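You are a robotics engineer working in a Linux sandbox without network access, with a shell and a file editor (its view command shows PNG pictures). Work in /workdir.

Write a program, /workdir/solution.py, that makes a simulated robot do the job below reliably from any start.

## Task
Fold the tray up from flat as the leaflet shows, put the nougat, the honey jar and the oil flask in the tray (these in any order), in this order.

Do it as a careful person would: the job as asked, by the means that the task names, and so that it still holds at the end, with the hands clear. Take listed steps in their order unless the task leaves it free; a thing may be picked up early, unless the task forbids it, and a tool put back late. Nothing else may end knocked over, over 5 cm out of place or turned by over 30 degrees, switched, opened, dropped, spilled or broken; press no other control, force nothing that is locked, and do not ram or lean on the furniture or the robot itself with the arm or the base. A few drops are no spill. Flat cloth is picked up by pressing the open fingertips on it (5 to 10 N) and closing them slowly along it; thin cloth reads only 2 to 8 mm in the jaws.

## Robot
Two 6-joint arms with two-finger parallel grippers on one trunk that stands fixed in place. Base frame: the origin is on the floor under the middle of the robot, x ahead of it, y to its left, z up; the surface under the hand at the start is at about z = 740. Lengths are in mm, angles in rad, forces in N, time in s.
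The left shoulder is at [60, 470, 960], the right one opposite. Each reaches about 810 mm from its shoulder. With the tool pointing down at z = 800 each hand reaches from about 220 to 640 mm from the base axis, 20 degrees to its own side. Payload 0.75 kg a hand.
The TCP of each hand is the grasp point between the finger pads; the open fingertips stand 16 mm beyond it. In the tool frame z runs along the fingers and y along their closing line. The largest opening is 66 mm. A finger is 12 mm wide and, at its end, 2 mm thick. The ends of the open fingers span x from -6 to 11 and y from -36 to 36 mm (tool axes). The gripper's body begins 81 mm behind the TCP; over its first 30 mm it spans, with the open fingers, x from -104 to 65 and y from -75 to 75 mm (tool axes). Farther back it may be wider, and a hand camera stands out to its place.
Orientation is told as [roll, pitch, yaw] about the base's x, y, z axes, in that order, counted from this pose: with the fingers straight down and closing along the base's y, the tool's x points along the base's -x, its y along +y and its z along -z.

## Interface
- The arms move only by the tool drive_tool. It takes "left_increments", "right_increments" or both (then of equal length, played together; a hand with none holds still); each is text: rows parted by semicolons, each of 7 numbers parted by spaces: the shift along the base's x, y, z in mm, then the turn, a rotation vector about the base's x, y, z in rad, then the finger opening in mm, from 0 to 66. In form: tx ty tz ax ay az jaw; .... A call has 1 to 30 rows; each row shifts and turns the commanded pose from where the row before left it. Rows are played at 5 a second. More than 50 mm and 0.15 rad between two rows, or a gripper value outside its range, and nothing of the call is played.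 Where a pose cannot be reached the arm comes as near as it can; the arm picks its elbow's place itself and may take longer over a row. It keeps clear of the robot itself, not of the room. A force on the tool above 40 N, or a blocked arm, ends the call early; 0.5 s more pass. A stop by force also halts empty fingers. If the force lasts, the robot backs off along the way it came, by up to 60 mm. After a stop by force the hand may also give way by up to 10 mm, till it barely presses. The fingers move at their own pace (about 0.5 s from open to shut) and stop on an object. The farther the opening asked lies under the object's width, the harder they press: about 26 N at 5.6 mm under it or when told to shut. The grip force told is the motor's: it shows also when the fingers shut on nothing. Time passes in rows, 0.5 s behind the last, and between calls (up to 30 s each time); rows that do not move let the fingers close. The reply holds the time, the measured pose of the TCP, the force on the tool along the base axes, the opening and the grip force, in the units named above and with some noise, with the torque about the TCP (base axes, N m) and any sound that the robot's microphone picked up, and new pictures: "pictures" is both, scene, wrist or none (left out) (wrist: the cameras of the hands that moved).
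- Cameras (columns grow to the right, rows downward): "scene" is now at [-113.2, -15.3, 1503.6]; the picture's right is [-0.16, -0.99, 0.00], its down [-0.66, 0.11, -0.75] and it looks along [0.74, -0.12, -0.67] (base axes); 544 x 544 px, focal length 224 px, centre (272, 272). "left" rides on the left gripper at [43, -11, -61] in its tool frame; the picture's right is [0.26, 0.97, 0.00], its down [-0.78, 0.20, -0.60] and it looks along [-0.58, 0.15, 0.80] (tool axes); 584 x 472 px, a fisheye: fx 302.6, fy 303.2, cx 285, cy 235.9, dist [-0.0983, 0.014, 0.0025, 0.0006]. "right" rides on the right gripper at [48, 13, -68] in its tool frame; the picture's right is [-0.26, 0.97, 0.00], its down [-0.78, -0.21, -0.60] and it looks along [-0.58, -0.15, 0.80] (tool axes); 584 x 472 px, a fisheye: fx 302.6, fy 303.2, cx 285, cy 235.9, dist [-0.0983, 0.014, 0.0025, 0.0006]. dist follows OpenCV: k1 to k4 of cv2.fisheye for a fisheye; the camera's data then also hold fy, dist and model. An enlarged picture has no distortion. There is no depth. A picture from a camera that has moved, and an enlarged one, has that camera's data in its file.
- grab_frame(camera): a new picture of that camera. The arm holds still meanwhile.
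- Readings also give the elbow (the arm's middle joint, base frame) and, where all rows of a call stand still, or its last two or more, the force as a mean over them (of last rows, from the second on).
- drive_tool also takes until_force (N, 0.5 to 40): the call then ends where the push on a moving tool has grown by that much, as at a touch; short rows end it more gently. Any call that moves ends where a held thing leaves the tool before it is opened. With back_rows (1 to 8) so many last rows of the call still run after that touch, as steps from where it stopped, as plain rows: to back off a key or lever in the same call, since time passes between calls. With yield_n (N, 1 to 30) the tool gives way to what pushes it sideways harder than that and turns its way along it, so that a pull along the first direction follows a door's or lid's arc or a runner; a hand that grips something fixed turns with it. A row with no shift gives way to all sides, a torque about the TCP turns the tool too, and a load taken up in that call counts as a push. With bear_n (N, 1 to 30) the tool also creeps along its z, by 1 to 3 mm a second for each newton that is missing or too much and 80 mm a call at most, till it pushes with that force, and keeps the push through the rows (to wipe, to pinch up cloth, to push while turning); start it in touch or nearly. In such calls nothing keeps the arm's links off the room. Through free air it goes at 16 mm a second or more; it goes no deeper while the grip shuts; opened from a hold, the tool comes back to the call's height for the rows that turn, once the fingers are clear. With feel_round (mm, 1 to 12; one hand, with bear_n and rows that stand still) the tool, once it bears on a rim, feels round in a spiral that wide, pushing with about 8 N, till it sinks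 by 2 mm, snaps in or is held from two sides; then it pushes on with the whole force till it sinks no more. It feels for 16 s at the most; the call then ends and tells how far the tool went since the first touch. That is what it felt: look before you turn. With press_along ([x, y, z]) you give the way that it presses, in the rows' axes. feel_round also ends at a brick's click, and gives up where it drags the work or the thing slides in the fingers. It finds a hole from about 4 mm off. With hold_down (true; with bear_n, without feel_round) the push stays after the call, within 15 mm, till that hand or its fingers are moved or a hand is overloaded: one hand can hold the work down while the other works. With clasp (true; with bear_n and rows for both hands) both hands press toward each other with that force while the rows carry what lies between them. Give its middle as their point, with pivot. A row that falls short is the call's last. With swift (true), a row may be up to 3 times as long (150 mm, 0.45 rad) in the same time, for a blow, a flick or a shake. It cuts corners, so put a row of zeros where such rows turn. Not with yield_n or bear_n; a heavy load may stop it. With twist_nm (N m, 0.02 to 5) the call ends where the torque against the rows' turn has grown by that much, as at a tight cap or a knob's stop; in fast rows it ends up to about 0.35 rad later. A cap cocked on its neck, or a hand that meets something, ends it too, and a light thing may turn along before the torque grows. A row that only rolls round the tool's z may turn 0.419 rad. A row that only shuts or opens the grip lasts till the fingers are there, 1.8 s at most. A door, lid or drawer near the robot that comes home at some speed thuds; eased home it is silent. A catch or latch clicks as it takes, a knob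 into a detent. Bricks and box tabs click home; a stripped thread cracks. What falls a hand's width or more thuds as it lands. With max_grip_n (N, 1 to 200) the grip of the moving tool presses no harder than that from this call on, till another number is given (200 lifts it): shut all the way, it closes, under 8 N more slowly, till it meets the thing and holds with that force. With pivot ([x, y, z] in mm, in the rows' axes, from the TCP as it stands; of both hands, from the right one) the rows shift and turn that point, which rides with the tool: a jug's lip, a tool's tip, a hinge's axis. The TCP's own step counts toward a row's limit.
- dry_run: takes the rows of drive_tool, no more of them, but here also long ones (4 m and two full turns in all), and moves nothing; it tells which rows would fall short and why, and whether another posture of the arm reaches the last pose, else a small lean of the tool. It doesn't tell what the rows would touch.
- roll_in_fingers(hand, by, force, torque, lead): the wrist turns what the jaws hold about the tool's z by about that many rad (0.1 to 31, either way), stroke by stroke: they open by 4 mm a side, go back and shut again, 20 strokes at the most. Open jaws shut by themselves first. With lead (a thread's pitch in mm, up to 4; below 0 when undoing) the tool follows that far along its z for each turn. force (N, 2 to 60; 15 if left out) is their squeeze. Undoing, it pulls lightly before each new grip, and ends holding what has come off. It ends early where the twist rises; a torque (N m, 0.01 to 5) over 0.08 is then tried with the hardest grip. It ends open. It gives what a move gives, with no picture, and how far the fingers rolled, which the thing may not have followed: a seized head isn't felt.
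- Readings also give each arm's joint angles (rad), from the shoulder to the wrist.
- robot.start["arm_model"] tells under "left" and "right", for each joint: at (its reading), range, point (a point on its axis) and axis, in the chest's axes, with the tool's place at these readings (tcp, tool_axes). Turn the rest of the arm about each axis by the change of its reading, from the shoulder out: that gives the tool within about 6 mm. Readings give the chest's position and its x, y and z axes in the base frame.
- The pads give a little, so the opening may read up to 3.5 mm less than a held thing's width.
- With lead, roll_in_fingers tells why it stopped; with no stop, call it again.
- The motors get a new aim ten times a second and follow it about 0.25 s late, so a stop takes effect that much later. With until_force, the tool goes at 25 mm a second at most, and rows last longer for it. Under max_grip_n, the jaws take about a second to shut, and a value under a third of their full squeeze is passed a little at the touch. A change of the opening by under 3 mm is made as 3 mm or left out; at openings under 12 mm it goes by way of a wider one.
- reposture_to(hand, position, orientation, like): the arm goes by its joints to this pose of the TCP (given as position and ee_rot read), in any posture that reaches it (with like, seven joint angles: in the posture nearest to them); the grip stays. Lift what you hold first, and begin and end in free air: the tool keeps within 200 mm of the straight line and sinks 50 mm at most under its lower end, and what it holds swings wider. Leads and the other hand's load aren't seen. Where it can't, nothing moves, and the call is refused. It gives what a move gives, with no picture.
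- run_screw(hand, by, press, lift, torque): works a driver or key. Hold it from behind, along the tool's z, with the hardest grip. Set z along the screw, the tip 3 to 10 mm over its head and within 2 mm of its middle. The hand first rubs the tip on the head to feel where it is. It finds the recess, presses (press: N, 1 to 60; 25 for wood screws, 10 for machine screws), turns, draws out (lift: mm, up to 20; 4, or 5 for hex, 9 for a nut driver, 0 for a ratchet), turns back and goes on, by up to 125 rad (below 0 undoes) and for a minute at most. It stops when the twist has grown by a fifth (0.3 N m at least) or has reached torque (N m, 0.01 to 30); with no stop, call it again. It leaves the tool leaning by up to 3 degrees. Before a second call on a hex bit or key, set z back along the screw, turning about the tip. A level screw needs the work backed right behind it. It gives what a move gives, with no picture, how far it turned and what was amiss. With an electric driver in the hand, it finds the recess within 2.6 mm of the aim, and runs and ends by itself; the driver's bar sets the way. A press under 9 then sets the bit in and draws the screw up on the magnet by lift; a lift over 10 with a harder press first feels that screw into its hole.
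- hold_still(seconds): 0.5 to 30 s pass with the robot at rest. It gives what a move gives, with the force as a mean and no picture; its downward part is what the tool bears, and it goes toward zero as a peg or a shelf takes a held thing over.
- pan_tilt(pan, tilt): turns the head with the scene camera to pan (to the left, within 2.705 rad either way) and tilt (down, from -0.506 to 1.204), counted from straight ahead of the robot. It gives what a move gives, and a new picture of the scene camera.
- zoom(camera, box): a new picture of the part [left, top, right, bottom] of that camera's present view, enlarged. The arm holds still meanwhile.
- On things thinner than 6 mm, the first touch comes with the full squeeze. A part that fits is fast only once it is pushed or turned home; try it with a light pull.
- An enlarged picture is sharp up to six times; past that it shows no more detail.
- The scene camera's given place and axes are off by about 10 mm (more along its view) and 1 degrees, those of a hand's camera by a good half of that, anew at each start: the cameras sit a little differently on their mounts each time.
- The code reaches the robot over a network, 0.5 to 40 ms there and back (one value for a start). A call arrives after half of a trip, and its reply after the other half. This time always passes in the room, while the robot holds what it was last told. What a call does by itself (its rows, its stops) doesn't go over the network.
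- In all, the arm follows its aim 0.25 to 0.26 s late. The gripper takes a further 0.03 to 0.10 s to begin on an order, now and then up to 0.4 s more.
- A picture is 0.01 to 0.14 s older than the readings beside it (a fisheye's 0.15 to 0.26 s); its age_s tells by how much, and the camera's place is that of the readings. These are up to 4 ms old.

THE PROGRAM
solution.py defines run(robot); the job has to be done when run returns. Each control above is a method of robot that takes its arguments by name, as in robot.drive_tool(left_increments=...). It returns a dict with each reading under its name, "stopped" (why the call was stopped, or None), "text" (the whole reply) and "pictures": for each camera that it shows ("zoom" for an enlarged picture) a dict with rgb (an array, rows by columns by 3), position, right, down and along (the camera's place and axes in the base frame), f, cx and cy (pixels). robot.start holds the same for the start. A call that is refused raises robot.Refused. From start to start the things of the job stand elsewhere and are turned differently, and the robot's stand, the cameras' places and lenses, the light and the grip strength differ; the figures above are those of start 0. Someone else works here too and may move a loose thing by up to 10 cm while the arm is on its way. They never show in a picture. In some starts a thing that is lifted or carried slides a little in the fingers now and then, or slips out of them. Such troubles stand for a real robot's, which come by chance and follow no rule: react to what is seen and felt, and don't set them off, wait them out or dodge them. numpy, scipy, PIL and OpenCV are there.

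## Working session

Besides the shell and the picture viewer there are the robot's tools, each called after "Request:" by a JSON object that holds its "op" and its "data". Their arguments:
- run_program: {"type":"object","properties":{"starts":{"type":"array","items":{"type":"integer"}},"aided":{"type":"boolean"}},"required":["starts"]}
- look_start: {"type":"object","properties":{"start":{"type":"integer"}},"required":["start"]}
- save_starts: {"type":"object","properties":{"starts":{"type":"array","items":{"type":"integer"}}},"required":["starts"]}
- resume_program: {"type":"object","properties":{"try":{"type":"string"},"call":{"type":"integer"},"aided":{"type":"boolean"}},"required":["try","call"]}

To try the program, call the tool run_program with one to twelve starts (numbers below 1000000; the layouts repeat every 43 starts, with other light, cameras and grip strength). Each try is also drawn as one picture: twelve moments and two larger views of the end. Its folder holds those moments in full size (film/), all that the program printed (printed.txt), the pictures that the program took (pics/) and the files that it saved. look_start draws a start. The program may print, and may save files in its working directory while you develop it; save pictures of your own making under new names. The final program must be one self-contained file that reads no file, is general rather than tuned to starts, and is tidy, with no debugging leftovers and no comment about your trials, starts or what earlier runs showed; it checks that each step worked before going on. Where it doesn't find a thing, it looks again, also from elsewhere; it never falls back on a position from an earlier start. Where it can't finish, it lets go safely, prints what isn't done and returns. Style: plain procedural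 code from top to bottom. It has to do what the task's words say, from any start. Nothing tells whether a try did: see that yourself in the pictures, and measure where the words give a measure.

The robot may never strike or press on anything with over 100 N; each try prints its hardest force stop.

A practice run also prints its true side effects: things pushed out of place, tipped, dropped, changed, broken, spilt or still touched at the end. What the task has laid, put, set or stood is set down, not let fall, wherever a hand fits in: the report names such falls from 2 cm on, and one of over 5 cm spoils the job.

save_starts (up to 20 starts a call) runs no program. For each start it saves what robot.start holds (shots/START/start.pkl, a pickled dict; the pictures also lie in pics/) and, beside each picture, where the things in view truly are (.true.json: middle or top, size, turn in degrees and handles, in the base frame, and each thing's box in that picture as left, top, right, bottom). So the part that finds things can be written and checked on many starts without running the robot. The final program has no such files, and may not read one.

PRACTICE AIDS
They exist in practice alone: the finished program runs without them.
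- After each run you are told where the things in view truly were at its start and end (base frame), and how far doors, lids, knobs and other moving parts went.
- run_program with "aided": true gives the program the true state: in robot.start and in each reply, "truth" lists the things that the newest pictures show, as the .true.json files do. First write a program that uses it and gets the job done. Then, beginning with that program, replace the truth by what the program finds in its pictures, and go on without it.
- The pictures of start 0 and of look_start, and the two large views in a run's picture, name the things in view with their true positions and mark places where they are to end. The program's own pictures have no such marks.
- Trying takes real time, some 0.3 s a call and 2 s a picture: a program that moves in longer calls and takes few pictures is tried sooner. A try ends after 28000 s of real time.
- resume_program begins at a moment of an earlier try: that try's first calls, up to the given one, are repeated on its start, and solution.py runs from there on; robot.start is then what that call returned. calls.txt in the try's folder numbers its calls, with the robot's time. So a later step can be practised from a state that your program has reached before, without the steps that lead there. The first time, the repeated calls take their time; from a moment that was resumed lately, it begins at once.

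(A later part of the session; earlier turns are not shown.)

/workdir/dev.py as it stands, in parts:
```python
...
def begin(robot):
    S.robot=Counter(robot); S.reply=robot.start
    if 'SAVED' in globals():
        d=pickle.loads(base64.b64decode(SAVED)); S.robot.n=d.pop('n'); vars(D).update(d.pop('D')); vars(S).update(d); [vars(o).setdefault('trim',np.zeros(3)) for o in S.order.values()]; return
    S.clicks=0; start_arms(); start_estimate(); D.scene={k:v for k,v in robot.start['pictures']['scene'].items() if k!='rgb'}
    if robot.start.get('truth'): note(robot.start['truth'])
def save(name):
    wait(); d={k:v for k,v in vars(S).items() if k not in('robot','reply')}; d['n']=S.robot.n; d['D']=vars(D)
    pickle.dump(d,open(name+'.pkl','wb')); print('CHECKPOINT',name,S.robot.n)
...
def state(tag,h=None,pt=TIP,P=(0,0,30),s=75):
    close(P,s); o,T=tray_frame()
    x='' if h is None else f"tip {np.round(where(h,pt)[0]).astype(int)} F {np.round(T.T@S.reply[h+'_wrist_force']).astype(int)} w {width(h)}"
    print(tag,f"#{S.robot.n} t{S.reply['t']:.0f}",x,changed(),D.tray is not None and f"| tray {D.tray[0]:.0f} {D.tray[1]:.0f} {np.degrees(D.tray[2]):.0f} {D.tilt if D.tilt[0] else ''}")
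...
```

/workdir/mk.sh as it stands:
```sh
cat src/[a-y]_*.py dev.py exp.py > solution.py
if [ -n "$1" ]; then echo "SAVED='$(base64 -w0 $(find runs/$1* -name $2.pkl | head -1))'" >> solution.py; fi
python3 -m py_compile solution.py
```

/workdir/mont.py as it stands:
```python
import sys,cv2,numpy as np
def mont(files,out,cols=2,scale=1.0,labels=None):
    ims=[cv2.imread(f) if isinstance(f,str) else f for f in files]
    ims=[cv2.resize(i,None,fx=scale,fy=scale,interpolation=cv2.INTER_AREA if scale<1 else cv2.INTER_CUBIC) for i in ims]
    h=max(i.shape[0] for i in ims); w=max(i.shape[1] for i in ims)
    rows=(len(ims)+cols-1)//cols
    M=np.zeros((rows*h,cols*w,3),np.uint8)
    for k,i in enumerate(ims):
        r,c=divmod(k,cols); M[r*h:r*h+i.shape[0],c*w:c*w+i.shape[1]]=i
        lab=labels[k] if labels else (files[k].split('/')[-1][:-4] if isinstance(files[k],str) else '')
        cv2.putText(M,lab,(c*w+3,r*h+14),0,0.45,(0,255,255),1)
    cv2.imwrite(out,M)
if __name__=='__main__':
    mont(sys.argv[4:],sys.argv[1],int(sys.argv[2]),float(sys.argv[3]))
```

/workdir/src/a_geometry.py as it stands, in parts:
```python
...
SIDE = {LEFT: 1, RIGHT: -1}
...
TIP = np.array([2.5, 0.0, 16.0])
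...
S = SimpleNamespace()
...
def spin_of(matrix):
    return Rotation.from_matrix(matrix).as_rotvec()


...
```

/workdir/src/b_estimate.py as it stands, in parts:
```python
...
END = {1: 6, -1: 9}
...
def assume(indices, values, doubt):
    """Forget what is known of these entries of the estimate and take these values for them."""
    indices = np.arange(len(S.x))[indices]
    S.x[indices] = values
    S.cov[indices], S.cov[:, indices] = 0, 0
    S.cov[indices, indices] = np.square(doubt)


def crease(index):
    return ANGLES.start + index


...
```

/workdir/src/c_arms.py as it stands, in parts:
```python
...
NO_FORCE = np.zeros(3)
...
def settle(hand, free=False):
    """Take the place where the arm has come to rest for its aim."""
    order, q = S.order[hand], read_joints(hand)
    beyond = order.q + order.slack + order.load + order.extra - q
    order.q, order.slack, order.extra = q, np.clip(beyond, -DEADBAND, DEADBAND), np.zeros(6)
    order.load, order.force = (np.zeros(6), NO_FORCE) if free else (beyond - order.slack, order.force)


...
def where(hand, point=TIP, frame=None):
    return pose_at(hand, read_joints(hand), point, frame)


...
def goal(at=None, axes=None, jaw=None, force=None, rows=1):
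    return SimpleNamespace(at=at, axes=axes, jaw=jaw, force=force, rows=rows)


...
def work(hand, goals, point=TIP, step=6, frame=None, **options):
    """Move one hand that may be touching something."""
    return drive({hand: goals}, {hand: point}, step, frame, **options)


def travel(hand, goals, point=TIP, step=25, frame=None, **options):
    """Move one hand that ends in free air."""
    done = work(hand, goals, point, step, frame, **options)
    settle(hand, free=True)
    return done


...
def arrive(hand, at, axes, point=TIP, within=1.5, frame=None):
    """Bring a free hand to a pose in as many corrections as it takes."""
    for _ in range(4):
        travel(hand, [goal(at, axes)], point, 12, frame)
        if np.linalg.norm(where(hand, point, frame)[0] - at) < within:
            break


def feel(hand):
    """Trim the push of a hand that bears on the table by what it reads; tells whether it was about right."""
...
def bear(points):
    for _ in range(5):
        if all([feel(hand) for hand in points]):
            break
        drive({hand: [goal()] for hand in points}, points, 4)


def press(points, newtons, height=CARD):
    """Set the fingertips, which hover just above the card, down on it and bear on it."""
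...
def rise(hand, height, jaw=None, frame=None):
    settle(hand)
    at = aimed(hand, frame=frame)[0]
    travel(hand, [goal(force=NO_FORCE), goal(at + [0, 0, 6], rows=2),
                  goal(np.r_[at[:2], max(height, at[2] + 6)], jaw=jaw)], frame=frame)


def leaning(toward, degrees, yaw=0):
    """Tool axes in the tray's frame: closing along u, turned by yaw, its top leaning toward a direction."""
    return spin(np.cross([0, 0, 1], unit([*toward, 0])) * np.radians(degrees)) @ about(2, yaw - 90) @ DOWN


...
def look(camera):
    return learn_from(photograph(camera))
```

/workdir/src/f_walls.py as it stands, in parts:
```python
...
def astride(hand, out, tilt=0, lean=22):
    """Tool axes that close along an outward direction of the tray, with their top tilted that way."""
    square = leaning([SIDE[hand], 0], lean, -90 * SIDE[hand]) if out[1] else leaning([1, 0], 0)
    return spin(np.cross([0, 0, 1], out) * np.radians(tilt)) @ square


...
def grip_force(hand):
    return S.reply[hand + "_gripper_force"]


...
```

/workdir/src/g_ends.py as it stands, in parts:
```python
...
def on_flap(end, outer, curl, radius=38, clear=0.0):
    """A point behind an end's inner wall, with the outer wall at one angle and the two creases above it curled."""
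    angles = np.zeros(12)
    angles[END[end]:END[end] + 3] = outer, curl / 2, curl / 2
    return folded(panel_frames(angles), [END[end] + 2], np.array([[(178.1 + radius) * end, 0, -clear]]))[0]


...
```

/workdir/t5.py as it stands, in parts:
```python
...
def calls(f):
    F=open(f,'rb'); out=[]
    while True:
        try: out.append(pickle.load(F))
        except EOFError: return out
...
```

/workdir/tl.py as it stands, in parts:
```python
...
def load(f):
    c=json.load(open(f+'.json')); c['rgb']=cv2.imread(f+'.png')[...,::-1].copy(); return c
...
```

View /workdir/tmp/m.png

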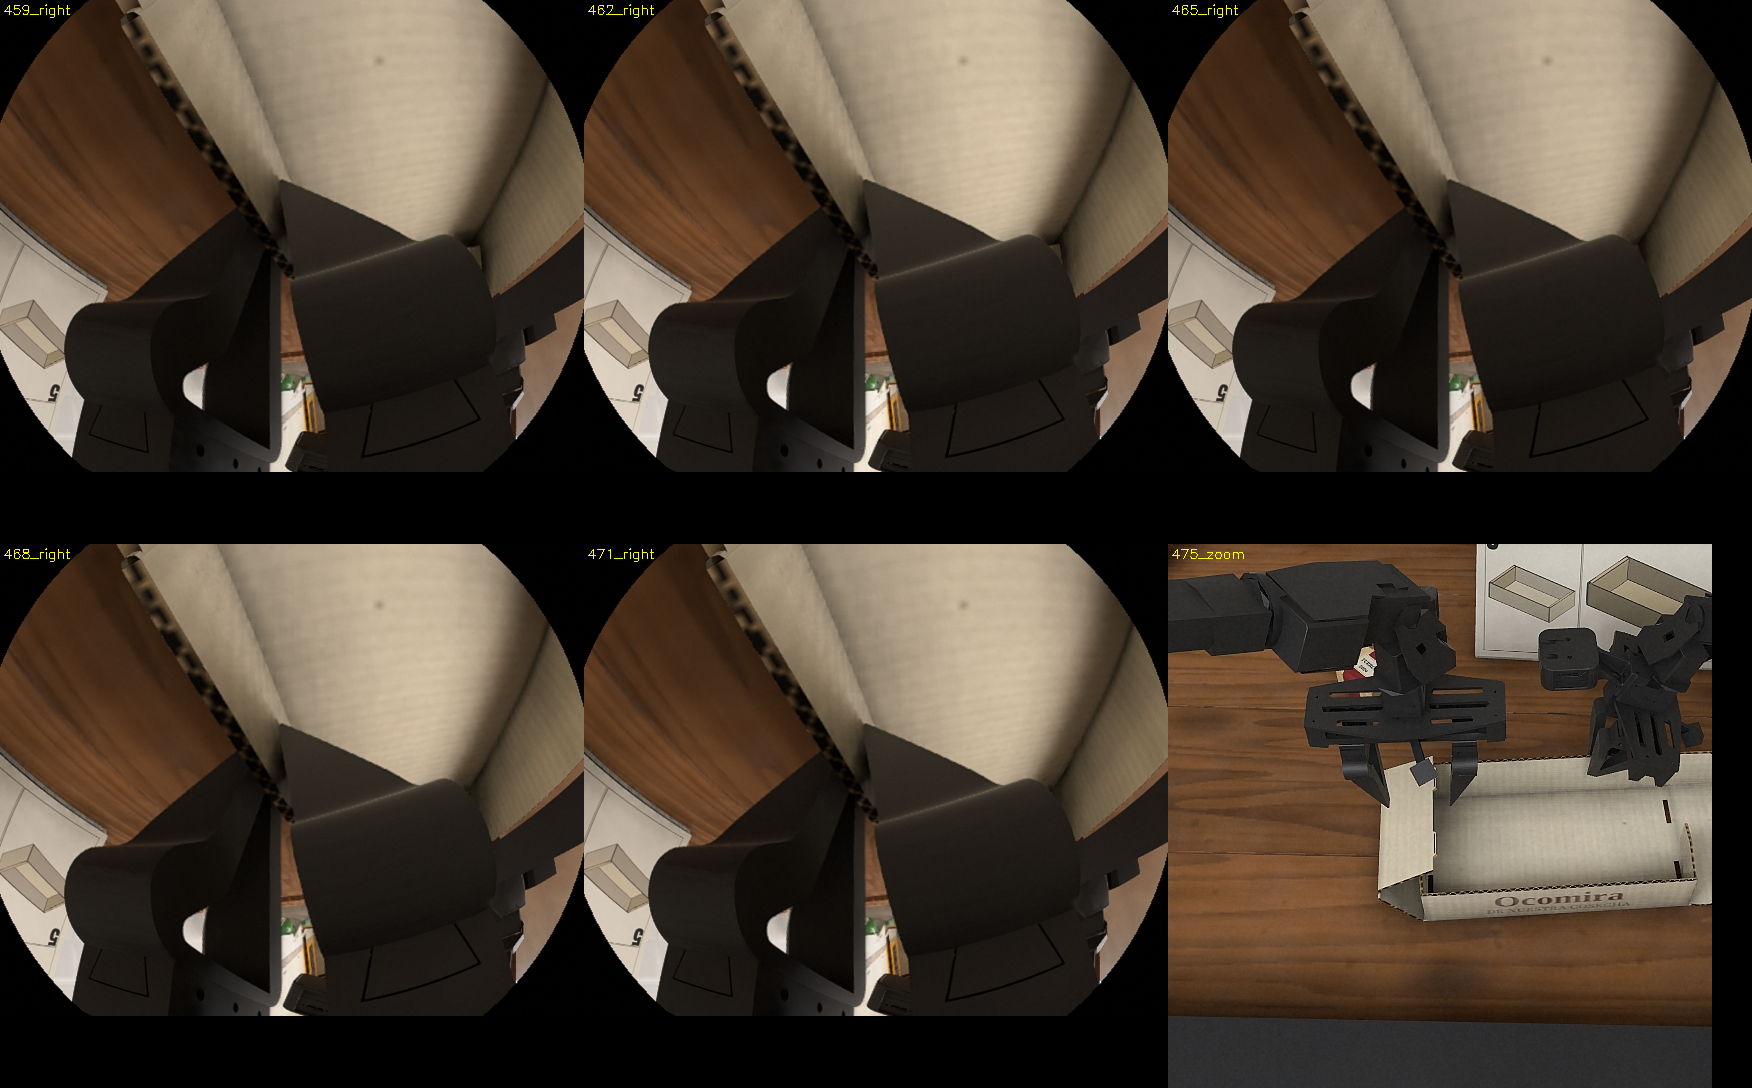

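```bash
cd /workdir && cat > exp.py <<'EOF'
def run(robot):
    begin(robot)
    hand=L
    end = SIDE[hand]
    out = np.array([end, 0.0, 0])
    axes = astride(hand, out, 20)
    way = np.sign(axes[:, 1] @ out)
    inner = TIP - way * np.array([0, 28.5, 0])
    travel(hand, [goal([225 * end, 0, 130], axes, 54)], inner)
    travel(hand, [goal([205 * end, 0, 75])], inner)
    for outer, curl in ((70, 15), (90, 22), (91, 45), (91, 68), (91, 90)):
        arrive(hand, on_flap(end, outer, curl, 38), axes, inner, 2)
    for curl, lean in ((105, 16), (120, 12), (135, 8), (150, 5), (165, 2), (173,0)):
        at, axes = on_flap(end, 90, curl, 30), astride(hand, out, lean)
        gap = (120.5 + 3 * (curl < 110) - end * at[0]) / np.cos(np.radians(lean))
        middle = at + way * axes[:, 1] * gap / 2
        work(hand, [goal(middle, axes, gap - 1, [0, 0, -8 * np.sin(np.radians(curl))], rows=3), goal()], max_grip_n=25)
    state(f'roll {curl} gap {gap:.0f} g{grip_force(hand):.0f} {middle}',hand,TIP,(110*end,0,50),40)
    save('near')
    work(hand, [goal(jaw=0), goal(rows=8)],max_grip_n=12)
    state(f'pinch g{grip_force(hand):.0f}',hand,TIP,(110*end,0,50),40)
    settle(hand)
    for f in (8,16,24,32):
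        work(hand,[goal(force=[0,0,-f],rows=3),goal(rows=2)])
        state(f'down {f} g{grip_force(hand):.0f}',hand,TIP,(110*end,0,50),40)
    work(hand,[goal(force=NO_FORCE,rows=3)])
    work(hand, [goal(jaw=50), goal(rows=3)])
    rise(hand, 100)
    state('rolled',hand,TIP,(110*end,0,50),40)
EOF
sh mk.sh 049_start14 flap
```

```text
(no output)
```

Request:
{"op": "resume_program", "data": {"try": "049_start14", "call": 385, "aided": true}}

```text
start 14: the program ran to its end; ended at 517 s after 36 calls; force stops 0; side effects: wg tray back is still touched; picture: runs/050_start14/film.png
truly, at the start (base frame, mm): tray middle [375.0, 17.0, 741.0], turned -72.0 degrees; nougat middle [591.0, 193.0, 756.0], turned -134.0 degrees; tray inside top [379.0, 18.0, 743.0], turned -72.0 degrees; honey jar middle [378.0, 412.0, 772.0], turned -175.0 degrees; oil flask middle [362.0, -396.0, 803.0], turned -42.0 degrees; tray front wall middle [287.0, -12.0, 741.0], turned to 0.0 degrees (shut 90.0, open 0.0); tray right front ear middle [333.0, -149.0, 741.0], turned to 0.0 degrees (shut 90.0, open 0.0); tray left wall top middle [321.0, 183.0, 741.0], turned to 0.0 degrees (shut 90.0, open 0.0); tray left inner wall middle [312.0, 211.0, 741.0], turned to 0.0 degrees (shut 90.0, open 0.0); tray left outer wall middle [330.0, 155.0, 741.0], turned to 0.0 degrees (shut 90.0, open 0.0); tray left front ear middle [243.0, 126.0, 741.0], turned to 0.0 degrees (shut 90.0, open 0.0); tray right outer wall middle [421.0, -121.0, 741.0], turned to 0.0 degrees (shut 90.0, open 0.0); tray right wall top middle [430.0, -149.0, 741.0], turned to 0.0 degrees (shut 90.0, open 0.0); tray left back ear middle [418.0, 183.0, 741.0], turned to 0.0 degrees (shut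 90.0, open 0.0); tray right inner wall middle [439.0, -177.0, 741.0], turned to 0.0 degrees (shut 90.0, open 0.0); tray right back ear middle [508.0, -92.0, 741.0], turned to 0.0 degrees (shut 90.0, open 0.0)
truly, at the end (base frame, mm): tray middle [389.0, 2.0, 742.0], turned -85.0 degrees; nougat middle [591.0, 193.0, 756.0], turned -134.0 degrees; tray inside top [393.0, 2.0, 743.0], turned -85.0 degrees; honey jar middle [378.0, 412.0, 772.0], turned -175.0 degrees; oil flask middle [362.0, -396.0, 803.0], turned -42.0 degrees; tray back wall middle [455.0, 7.0, 768.0], turned to 90.8 degrees (shut 90.0, open 0.0); tray left wall top middle [380.0, 117.0, 796.0], turned to 72.8 degrees (shut 90.0, open 0.0); tray left inner wall middle [380.0, 113.0, 771.0], turned to 106.1 degrees (shut 90.0, open 0.0); tray left outer wall middle [380.0, 120.0, 768.0], turned to 89.7 degrees (shut 90.0, open 0.0); tray left front ear middle [340.0, 113.0, 770.0], turned to 89.6 degrees (shut 90.0, open 0.0); tray right back ear middle [467.0, -137.0, 767.0], turned to -1.4 degrees (shut 90.0, open 0.0); tray right outer wall middle [401.0, -143.0, 742.0], turned to 0.0 degrees (shut 90.0, open 0.0); tray right front ear middle [359.0, -117.0, 770.0], turned to 87.3 degrees (shut 90.0, open 0.0); tray front wall middle [320.0, -4.0, 768.0], turned to 83.9 degrees (shut 90.0, open 0.0); tray right wall top middle [403.0, -173.0, 742.0], turned to 0.1 degrees (shut 90.0, open 0.0); tray right inner wall middle [405.0, -202.0, 742.0], turned to -0.0 degrees (shut 90.0, open 0.0)
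truly, parts that move: tray front wall turns from 90 (shut) to 0 (open) degrees: 0 at the start, 0 to 138.2 on the way, 83.9 at the end; tray right front ear turns from 90 (shut) to 0 (open) degrees: 0 at the start, -7.4 to 154.6 on the way, 87.3 at the end; tray left wall top turns from 90 (shut) to 0 (open) degrees: 0 at the start, 0 to 79.3 on the way, 72.8 at the end; tray left inner wall turns from 90 (shut) to 0 (open) degrees: 0 at the start, 0 to 110.5 on the way, 106.1 at the end; tray left outer wall turns from 90 (shut) to 0 (open) degrees: 0 at the start, -0.1 to 90.5 on the way, 89.7 at the end; tray left front ear turns from 90 (shut) to 0 (open) degrees: 0 at the start, -7.4 to 152.4 on the way, 89.6 at the end; tray right outer wall turns from 90 (shut) to 0 (open) degrees: 0 at the start, 0 to 0.1 on the way, 0 at the end; tray right wall top turns from 90 (shut) to 0 (open) degrees: 0 at the start, 0 to 0.1 on the way, 0.1 at the end
  # 404 stopped stopped in row 3 (left hand): the held thing left the tool; the commanded pose is now the 
  # 405 stopped stopped in row 4 (left hand): the held thing left the tool; the commanded pose is now the 
roll 173 gap 14 g2 [113.4   0.   25.5] #406 t502 tip [112   2  25] F [-2 -2  1] w 12.6 N=84 LF=90 Lo=90 Lt=69 Li=105 | tray 392 0 94 
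CHECKPOINT near 407
pinch g11 #409 t506 tip [111   2  25] F [1 0 0] w 8.7 Li=110 | tray 392 -1 94 
down 8 g10 #411 t508 tip [112   2  25] F [-1 -2  7] w 8.7  | tray 392 -1 94 
down 16 g10 #413 t509 tip [112   2  24] F [-2 -1 12] w 8.7 Lt=70 | tray 392 -1 94 
down 24 g11 #415 t511 tip [113   4  20] F [-6 -4 12] w 8.8 Li=109 | tray 392 0 94 
down 32 g11 #417 t512 tip [116   8  12] F [-8 -5 14] w 8.8 F=91 Lt=74 Li=107 | tray 389 3 94 
rolled #421 t517 tip [118   7  96] F [ 0  0 -3] w 50.4  | tray 389 2 95
```

```bash
cd /workdir && python3 - <<'EOF'
import pickle,glob
f=open(glob.glob('runs/050_start14/**/calls.pkl',recursive=True)[0],'rb')
while True:
    try: n,k,a,o=pickle.load(f)
    except EOFError: break
    if n in(414,416): print(n,k,o['text'][:1500]); print(o.keys())
EOF
cd runs/050_start14/pics; ls | tail -16; python3 ../../../mont.py /workdir/tmp/m.png 3 1 $(ls *zoom.png | tail -3)
```

```text
414 drive_tool t: 510.6
left_position: [380.3, 113.1, 775.8]
left_ee_rot: [0.014, -0.021, 0.092]
left_wrist_force: [4.4, -5.3, 12.3]
left_mean force: [3.73, -4.98, 13.19]
left_ft_torque: [-0.04, -0.01, 0.03]
left_width: 8.8
left_gripper_force: 11.1
left_joint angles: [0.85, 0.693, 0.0, 1.51, -0.03, 0.939, 0.958]
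left_elbow: [217.1, 292.1, 1152.8]
right_position: [457.9, -35.5, 781.9]
right_ee_rot: [-0.08, -0.426, 1.682]
right_wrist_force: [0.0, 0.7, 0.6]
right_mean force: [-0.11, 0.1, 0.24]
right_ft_torque: [-0.07, 0.04, -0.05]
right_width: 2.0
right_gripper_force: 26.8
right_joint angles: [0.731, 0.853, 0.0, 1.237, 0.424, 0.775, -1.199]
right_elbow: [257.0, -293.1, 1112.0]
left joints allow a turn about the tool's z of: [4.014, -2.094]
chest position: [-0.1, -0.0, 960.0]
chest axes: [[1.0, 0.0, 0.0001], [0.0, 1.0, 0.0001], [-0.0001, -0.0001, 1.0]]
head pan, tilt: [0.024, 0.897]
dict_keys(['stopped', 'text', 't', 'left_position', 'left_ee_rot', 'left_wrist_force', 'left_mean force', 'left_ft_torque', 'left_width', 'left_gripper_force', 'left_joint angles', 'left_elbow', 'right_position', 'right_ee_rot', 'right_wrist_force', 'right_mean force', 'right_ft_torque', 'right_width', 'right_gripper_force', 'right_joint angles', 'right_elbow', "left joints allow a turn about the tool's z of", 'chest position', 'chest axes', 'head pan, tilt'])
416 drive_tool t: 512.2
left_position: [375.9, 115.7, 767.9]
left_ee_rot: [0.028, -0.011, 0.091]
left_wrist_force: [5.8, -8.0, 13.5]
left_mean force: [5.64, -7.99, 13.42]
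left_ft_torque: [-0.02, 0.09, 0.02]
left_width: 8.8
left_gripper_force: 11.1
left_joint angles: [0.852, 0.705, 0.0, 1.518, -0.03, 0.935, 0.96]
left_elbow: [218.0, 289.9, 1150.1]
right_position: [454.9, -32.8, 782.1]
right_ee_rot: [-0.079, -0.428, 1.686]
right_wrist_force: [-0.2, 2.0, 0.0]
right_mean force: [-0.59, 1.35, -0.12]
right_ft_torque: [-0.05, -0.04, -0.09]
right_width: 2.0
right_gripper_force: 27.3
right_joint angles: [0.738, 0.853, 0.0, 1.237, 0.426, 0.775, -1.196]
right_elbow: [255.9, -291.0, 1112.0]
left joints allow a turn about the tool's z of: [4.014, -2.094]
chest position: [-0.1, -0.0, 960.0]
chest axes: [[1.0, 0.0, 0.0001], [0.0, 1.0, 0.0001], [-0.0001, -0.0001, 1.0]]
head pan, tilt: [0.024, 0.897]
dict_keys(['stopped', 'text', 't', 'left_position', 'left_ee_rot', 'left_wrist_force', 'left_mean force', 'left_ft_torque', 'left_width', 'left_gripper_force', 'left_joint angles', 'left_elbow', 'right_position', 'right_ee_rot', 'right_wrist_force', 'right_mean force', 'right_ft_torque', 'right_width', 'right_gripper_force', 'right_joint angles', 'right_elbow', "left joints allow a turn about the tool's z of", 'chest position', 'chest axes', 'head pan, tilt'])
456_zoom.json
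456_zoom.png
459_zoom.json
459_zoom.png
462_zoom.json
462_zoom.png
464_zoom.json
464_zoom.png
466_zoom.json
466_zoom.png
468_zoom.json
468_zoom.png
472_zoom.json
472_zoom.png
```

View /workdir/tmp/m.png

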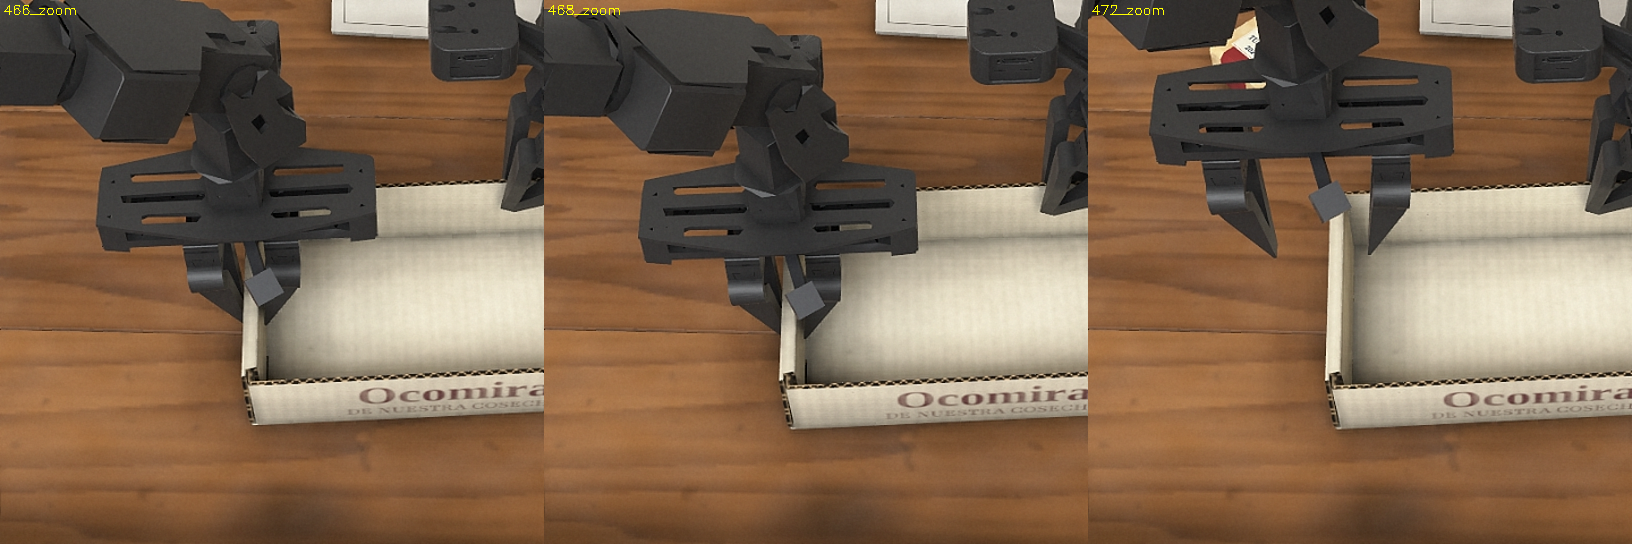

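```bash
cd /workdir && cat > exp.py <<'EOF'
def run(robot):
    begin(robot)
    hand=L
    end = SIDE[hand]
    work(hand, [goal(jaw=0), goal(rows=8)],max_grip_n=25)
    state(f'pinch g{grip_force(hand):.0f}',hand,TIP,(110*end,0,50),40)
    settle(hand)
    for f in (16,24,32,40):
        work(hand,[goal(force=[0,0,-f],rows=3),goal(rows=2)])
        state(f'down {f} g{grip_force(hand):.0f}',hand,TIP,(110*end,0,50),40)
    work(hand,[goal(force=NO_FORCE,rows=3)])
    work(hand, [goal(jaw=50), goal(rows=3)])
    rise(hand, 100)
    state('rolled',hand,TIP,(110*end,0,50),40)
    save('caught')
    axes=leaning([end,0],5,-90*end)
    travel(hand,[goal([113*end,0,100],axes,60)])
    assume(crease(END[end])+np.arange(3),[90,73,107],1)
    print(len(look(hand)))
    arrive(hand,[113*end,0,64],axes,TIP,1)
    for f in (8,16,24,32):
        if f==8: press({hand:TIP},f,57)
        else:
            S.order[hand].force=np.array([0,0,-f]); work(hand,[goal(rows=2)]); bear({hand:TIP})
        state(f'top {f}',hand,TIP,(110*end,0,50),40)
    rise(hand,100)
    state('seated',hand,TIP,(110*end,0,50),40)
EOF
sh mk.sh 050_start14 near
```

```text
(no output)
```

Request:
{"op": "resume_program", "data": {"try": "050_start14", "call": 407, "aided": true}}

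```text
start 14: the program ran to its end; ended at 533 s after 34 calls; force stops 0; side effects: wg tray back is still touched; picture: runs/051_start14/film.png
truly, at the start (base frame, mm): tray middle [375.0, 17.0, 741.0], turned -72.0 degrees; nougat middle [591.0, 193.0, 756.0], turned -134.0 degrees; tray inside top [379.0, 18.0, 743.0], turned -72.0 degrees; honey jar middle [378.0, 412.0, 772.0], turned -175.0 degrees; oil flask middle [362.0, -396.0, 803.0], turned -42.0 degrees; tray front wall middle [287.0, -12.0, 741.0], turned to 0.0 degrees (shut 90.0, open 0.0); tray right front ear middle [333.0, -149.0, 741.0], turned to 0.0 degrees (shut 90.0, open 0.0); tray left wall top middle [321.0, 183.0, 741.0], turned to 0.0 degrees (shut 90.0, open 0.0); tray left inner wall middle [312.0, 211.0, 741.0], turned to 0.0 degrees (shut 90.0, open 0.0); tray left outer wall middle [330.0, 155.0, 741.0], turned to 0.0 degrees (shut 90.0, open 0.0); tray left front ear middle [243.0, 126.0, 741.0], turned to 0.0 degrees (shut 90.0, open 0.0); tray right outer wall middle [421.0, -121.0, 741.0], turned to 0.0 degrees (shut 90.0, open 0.0); tray right wall top middle [430.0, -149.0, 741.0], turned to 0.0 degrees (shut 90.0, open 0.0); tray left back ear middle [418.0, 183.0, 741.0], turned to 0.0 degrees (shut 90.0, open 0.0); tray right inner wall middle [439.0, -177.0, 741.0], turned to 0.0 degrees (shut 90.0, open 0.0); tray right back ear middle [508.0, -92.0, 741.0], turned to 0.0 degrees (shut 90.0, open 0.0)
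truly, at the end (base frame, mm): tray middle [391.0, 0.0, 742.0], turned -85.0 degrees; nougat middle [591.0, 193.0, 756.0], turned -134.0 degrees; tray inside top [395.0, 0.0, 743.0], turned -85.0 degrees; honey jar middle [378.0, 412.0, 772.0], turned -175.0 degrees; oil flask middle [362.0, -396.0, 803.0], turned -42.0 degrees; tray back wall middle [457.0, 5.0, 768.0], turned to 90.9 degrees (shut 90.0, open 0.0); tray left wall top middle [382.0, 114.0, 795.0], turned to 85.4 degrees (shut 90.0, open 0.0); tray left inner wall middle [382.0, 111.0, 769.0], turned to 93.8 degrees (shut 90.0, open 0.0); tray left outer wall middle [382.0, 118.0, 768.0], turned to 89.5 degrees (shut 90.0, open 0.0); tray left front ear middle [344.0, 111.0, 768.0], turned to 89.6 degrees (shut 90.0, open 0.0); tray right back ear middle [469.0, -139.0, 767.0], turned to -1.4 degrees (shut 90.0, open 0.0); tray right outer wall middle [403.0, -145.0, 742.0], turned to 0.0 degrees (shut 90.0, open 0.0); tray right front ear middle [363.0, -119.0, 768.0], turned to 87.3 degrees (shut 90.0, open 0.0); tray front wall middle [324.0, -6.0, 768.0], turned to 87.7 degrees (shut 90.0, open 0.0); tray right wall top middle [405.0, -175.0, 742.0], turned to 0.1 degrees (shut 90.0, open 0.0); tray right inner wall middle [407.0, -204.0, 742.0], turned to -0.0 degrees (shut 90.0, open 0.0)
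truly, parts that move: tray front wall turns from 90 (shut) to 0 (open) degrees: 0 at the start, 0 to 87.7 on the way, 87.7 at the end; tray right front ear turns from 90 (shut) to 0 (open) degrees: 0 at the start, 0 to 87.4 on the way, 87.3 at the end; tray left wall top turns from 90 (shut) to 0 (open) degrees: 0 at the start, 0 to 85.4 on the way, 85.4 at the end; tray left inner wall turns from 90 (shut) to 0 (open) degrees: 0 at the start, 0 to 110.7 on the way, 93.8 at the end; tray left outer wall turns from 90 (shut) to 0 (open) degrees: 0 at the start, 0 to 90.5 on the way, 89.5 at the end; tray left front ear turns from 90 (shut) to 0 (open) degrees: 0 at the start, 0 to 92.4 on the way, 89.6 at the end; tray right outer wall turns from 90 (shut) to 0 (open) degrees: 0 at the start, 0 to 0 on the way, 0 at the end; tray right wall top turns from 90 (shut) to 0 (open) degrees: 0 at the start, 0 to 0.1 on the way, 0.1 at the end
pinch g28 #409 t506 tip [111   2  25] F [1 2 1] w 8.3 Li=111 | tray 392 -1 94 
down 16 g27 #411 t508 tip [112   2  25] F [-1  0 13] w 8.3  | tray 392 -1 94 
down 24 g27 #413 t509 tip [112   2  25] F [-2 -2 22] w 8.3  | tray 392 -1 94 
down 32 g27 #415 t511 tip [112   2  25] F [-4 -2 27] w 8.3 Lt=70 Li=110 | tray 392 -1 94 
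down 40 g27 #417 t512 tip [112   2  24] F [-4 -4 30] w 8.3 Lt=73 Li=107 | tray 392 -1 94 
rolled #421 t517 tip [115   5  97] F [-1  0 -3] w 50.1 F=91 Li=106 | tray 391 0 94 
CHECKPOINT caught 422
102
top 8 #431 t527 tip [114   2  57] F [-1 -1  7] w 59.8 Lt=76 Li=103 | tray 391 0 95 
  # 432 heard: click, click
top 16 #433 t528 tip [114   2  56] F [-1  0 14] w 59.9 N=88 Lt=81 Li=98 | tray 391 0 95 
top 24 #437 t531 tip [114   2  56] F [ 0 -1 25] w 60.1 Lt=85 Li=94 | tray 391 0 94 
top 32 #439 t532 tip [114   2  56] F [-5 -4 34] w 60.1  | tray 391 0 94 
seated #441 t533 tip [113   1  96] F [ 0 -1 -4] w 60.1  | tray 391 0 95
```

```bash
cd /workdir && cat > exp.py <<'EOF'
def run(robot):
    begin(robot)
    hand=L
    end = SIDE[hand]; out=np.array([end,0,0.])
    work(hand,[goal(jaw=18,rows=2)])
    settle(hand,True)
    arrive(hand,[113*end,0,16],astride(hand,out,4))
    state(f'low g{grip_force(hand):.0f}',hand,TIP,(110*end,0,50),40)
    work(hand, [goal(jaw=0), goal(rows=6)],max_grip_n=30)
    state(f'pinch g{grip_force(hand):.0f}',hand,TIP,(110*end,0,50),40)
    settle(hand)
    S.order[hand].force,S.order[hand].trim=np.array([0,0,-25.]),np.array([0,0,25.])
    bear({hand:TIP})
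    state(f'down g{grip_force(hand):.0f}',hand,TIP,(110*end,0,50),40)
    for t in (1,-2,-5,-8,-11):
        feel(hand)
        work(hand,[goal(axes=astride(hand,out,t),rows=3),goal(rows=1)])
        state(f'rock {t} {np.degrees(spin_of(where(hand)[1]@astride(hand,out).T))} g{grip_force(hand):.0f}',hand,TIP,(110*end,0,50),40)
    work(hand,[goal(force=NO_FORCE,rows=3)])
    work(hand, [goal(jaw=50), goal(rows=3)])
    rise(hand, 100)
    state('rolled',hand,TIP,(110*end,0,50),40)
EOF
sh mk.sh 050_start14 near
```

```text
(no output)
```

Request:
{"op": "resume_program", "data": {"try": "050_start14", "call": 407, "aided": true}}

```text
start 14: the program ran to its end; ended at 524 s after 27 calls; force stops 0; side effects: wg tray back is still touched; picture: runs/052_start14/film.png
truly, at the start (base frame, mm): tray middle [375.0, 17.0, 741.0], turned -72.0 degrees; nougat middle [591.0, 193.0, 756.0], turned -134.0 degrees; tray inside top [379.0, 18.0, 743.0], turned -72.0 degrees; honey jar middle [378.0, 412.0, 772.0], turned -175.0 degrees; oil flask middle [362.0, -396.0, 803.0], turned -42.0 degrees; tray front wall middle [287.0, -12.0, 741.0], turned to 0.0 degrees (shut 90.0, open 0.0); tray right front ear middle [333.0, -149.0, 741.0], turned to 0.0 degrees (shut 90.0, open 0.0); tray left wall top middle [321.0, 183.0, 741.0], turned to 0.0 degrees (shut 90.0, open 0.0); tray left inner wall middle [312.0, 211.0, 741.0], turned to 0.0 degrees (shut 90.0, open 0.0); tray left outer wall middle [330.0, 155.0, 741.0], turned to 0.0 degrees (shut 90.0, open 0.0); tray left front ear middle [243.0, 126.0, 741.0], turned to 0.0 degrees (shut 90.0, open 0.0); tray right outer wall middle [421.0, -121.0, 741.0], turned to 0.0 degrees (shut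 90.0, open 0.0); tray right wall top middle [430.0, -149.0, 741.0], turned to 0.0 degrees (shut 90.0, open 0.0); tray left back ear middle [418.0, 183.0, 741.0], turned to 0.0 degrees (shut 90.0, open 0.0); tray right inner wall middle [439.0, -177.0, 741.0], turned to 0.0 degrees (shut 90.0, open 0.0); tray right back ear middle [508.0, -92.0, 741.0], turned to 0.0 degrees (shut 90.0, open 0.0)
truly, at the end (base frame, mm): tray middle [391.0, 1.0, 742.0], turned -86.0 degrees; nougat middle [591.0, 193.0, 756.0], turned -134.0 degrees; tray inside top [395.0, 1.0, 744.0], turned -86.0 degrees; honey jar middle [378.0, 412.0, 772.0], turned -175.0 degrees; oil flask middle [362.0, -396.0, 803.0], turned -42.0 degrees; tray back wall middle [457.0, 6.0, 769.0], turned to 91.0 degrees (shut 90.0, open 0.0); tray left wall top middle [382.0, 115.0, 797.0], turned to 75.7 degrees (shut 90.0, open 0.0); tray left inner wall middle [382.0, 112.0, 771.0], turned to 103.3 degrees (shut 90.0, open 0.0); tray left outer wall middle [382.0, 119.0, 770.0], turned to 89.6 degrees (shut 90.0, open 0.0); tray left front ear middle [342.0, 113.0, 771.0], turned to 89.6 degrees (shut 90.0, open 0.0); tray right back ear middle [468.0, -138.0, 767.0], turned to -1.4 degrees (shut 90.0, open 0.0); tray right outer wall middle [402.0, -144.0, 742.0], turned to 0.6 degrees (shut 90.0, open 0.0); tray front wall middle [322.0, -5.0, 769.0], turned to 84.0 degrees (shut 90.0, open 0.0); tray right wall top middle [404.0, -173.0, 742.0], turned to 0.1 degrees (shut 90.0, open 0.0); tray right inner wall middle [406.0, -203.0, 742.0], turned to -0.0 degrees (shut 90.0, open 0.0); gift tray leaflet middle [723.0, -128.0, 873.0], turned -93.0 degrees
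truly, parts that move: tray front wall turns from 90 (shut) to 0 (open) degrees: 0 at the start, 0 to 84.2 on the way, 84 at the end; tray right front ear turns from 90 (shut) to 0 (open) degrees: 0 at the start, 0 to 87.4 on the way, 87.3 at the end; tray left wall top turns from 90 (shut) to 0 (open) degrees: 0 at the start, 0 to 78.3 on the way, 75.7 at the end; tray left inner wall turns from 90 (shut) to 0 (open) degrees: 0 at the start, 0 to 110.4 on the way, 103.3 at the end; tray left outer wall turns from 90 (shut) to 0 (open) degrees: 0 at the start, 0 to 90.5 on the way, 89.6 at the end; tray left front ear turns from 90 (shut) to 0 (open) degrees: 0 at the start, 0 to 90.1 on the way, 89.6 at the end; tray right outer wall turns from 90 (shut) to 0 (open) degrees: 0 at the start, 0 to 0.6 on the way, 0.6 at the end; tray right wall top turns from 90 (shut) to 0 (open) degrees: 0 at the start, 0 to 0.1 on the way, 0.1 at the end
low g1 #412 t506 tip [113   1  15] F [-4 -1 -5] w 17.9 F=91 Lt=70 Li=100 | tray 390 3 93 
pinch g27 #414 t509 tip [114   0  16] F [-2  1  0] w 8.7 Li=110 | tray 391 2 94 
down g27 #420 t512 tip [116   1  15] F [-5 -3 23] w 8.7  | tray 390 3 93 
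rock 1 [-0.1  1.1 -0.4] g27 #422 t514 tip [116   1  15] F [ 0  1 29] w 8.3 Lt=72 Li=108 | tray 390 3 93 
rock -2 [-0.1 -2.  -0.3] g27 #424 t515 tip [116   1  14] F [ 2  3 27] w 8.5 Lt=75 Li=106 | tray 390 3 93 
rock -5 [-0.1 -4.6 -0.5] g27 #426 t516 tip [117   1  14] F [ 2  3 26] w 8.8 Lo=90 Lt=76 Li=104 | tray 390 3 93 
rock -8 [-0.1 -7.8 -0.6] g27 #428 t518 tip [117   1  14] F [ 2  3 25] w 9.6 Lt=78 Li=103 | tray 390 3 93 
rock -11 [  0.4 -11.   -0.4] g27 #430 t519 tip [118   1  13] F [ 7  5 26] w 11.7 Li=102 | tray 390 3 93 
rolled #434 t524 tip [121  -8  96] F [ 0 -1 -4] w 50.3 Lo=90 Lt=76 Li=103 | tray 391 1 94
```

```bash
cd /workdir && python3 - <<'EOF'
import json,glob,numpy as np
for s in range(32):
    T={}
    for f in glob.glob(f'shots/{s}/pics/*.true.json'):
        d=json.load(open(f))
        for t in (d if isinstance(d,list) else d.get('things',d)): T[t['name']]=t
    f=lambda n:(f"{T[n]['centre'][0]:4.0f},{T[n]['centre'][1]:4.0f},{T[n]['yaw']:4.0f}" if n in T else ' '*14)
    oth=[(n,[int(x) for x in t['centre']]) for n,t in T.items() if not n.startswith('tray') and n not in('nougat','honey jar','oil flask','gift tray leaflet')]
    print(f"{s:2d} T{f('tray')} N{f('nougat')} J{f('honey jar')[:9]} F{f('oil flask')} L{f('gift tray leaflet')}",oth)
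    if 'gift tray leaflet' in T: LL=T['gift tray leaflet']
print(LL)
EOF
python3 mont.py tmp/m.png 4 0.8 $(for s in 0 1 2 3 4 5 7 8 9 10 11 12; do echo shots/$s/pics/000_scene.png; done)
```

```text
 0 T 376, -76,  94 N 436, 253, -86 J 325, 243 F 496,-496,-166 L               []
 1 T 428, -88, -65 N 311, 354,-144 J 383, 219 F 512,-384, 175 L               []
 2 T 307,-103, -84 N 436, 121,-123 J 333, 256 F 440,-324, -95 L               []
 3 T 253, -65,  77 N 493, 203, -52 J 410, 292 F 276,-322, 158 L               []
 4 T 423, -60, 125 N 453, 253,-143 J 347, 298 F 359,-361, 106 L               []
 5 T 369,-102,-130 N 590, 223, -55 J 394, 266 F 305,-344, 137 L               []
 6 T 332,  -6,-112 N 577, 190, -21 J 469, 453 F 419,-311,-144 L               []
 7 T 347, -92, 117 N 628, 173, -16 J 304, 237 F 537,-399, 145 L               []
 8 T 268, -16, -74 N 506, 125,  -8 J 306, 212 F 503,-152,  27 L               []
 9 T 332, -95, 111 N 423, 242, 134 J 495, 326 F 462,-404,  87 L               []
10 T 460,  69, -81 N 339, 307, -36 J 516, 294 F 502,-332,  40 L               []
11 T 507,  13,  80 N 339, 291,  76 J 396, 194 F 294,-365, -28 L               []
12 T 520,  16, -83 N 441, 284,  11 J 294, 242 F 551,-434,-104 L               []
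13 T 469, -39, -97 N 523, 367,  27 J 366, 188 F 425,-335, 175 L               []
14 T 375,  17, -72 N 591, 193,-134 J 378, 412 F 362,-396, -42 L               []
15 T 476,  -5,-112 N 508, 285, 175 J 413, 302 F 310,-298,  17 L               []
16 T 358,  61, -55 N 484, 404,  76 J 408, 332 F 557,-170,-139 L               []
17 T 493, -35, -81 N 569, 284, 102 J 395, 232 F 534,-334, -11 L               []
18 T 353,-104, -69 N 536,  38, -12 J 328, 241 F 558,-314, -74 L               []
19 T 431, -11, -95 N 368, 302,  43 J 270, 333 F 550,-354,  70 L               []
20 T 450,  17, -87 N 642, 266, 144 J 455, 302 F 338,-251,  47 L               []
21 T 455,  -6, 101 N 403, 299,-116 J 279, 229 F 490,-342, 129 L               []
22 T 384, -53,  99 N 358, 336, 138 J 372, 229 F 603,-315,  22 L               []
23 T 487,  22, -72 N 394, 479,  16 J 507, 349 F 319,-185,  27 L               []
24 T 366,  77,  76 N 520, 386, 134 J 318, 337 F 495,-254, -61 L               []
25 T 441, -68, -82 N 473, 284,  11 J 374, 256 F 388,-321, 112 L               []
26 T 456, 141, 101 N 409, 444,-177 J 650, 389 F 667,-238, -16 L               []
27 T 379, -42, -82 N 563,   0, -84 J 497, 196 F 276,-453, 115 L               []
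28 T 329,  79, -91 N 564, 247,  10 J 412, 411 F 317,-404,  87 L               []
29 T 480, -56, 118 N 380, 397,  72 J 478, 311 F 266,-191, 127 L 748, 131, -85 []
30 T 371,  28,  68 N 493, 310, -94 J 204, 174 F 225,-358, -13 L               [('porch pitcher', [710, -560, 824])]
31 T 482,  13,  80 N 388, 223,-119 J 329, 318 F 542,-370, -55 L               []
{'name': 'gift tray leaflet', 'centre': [748.0, 131.0, 873.0], 'size': [420.0, 193.0, 265.0], 'yaw': -85.0, 'tilt': 0, 'foot_top_z': [740.0, 1005.0], 'box': [51, 242, 301, 450]}
```

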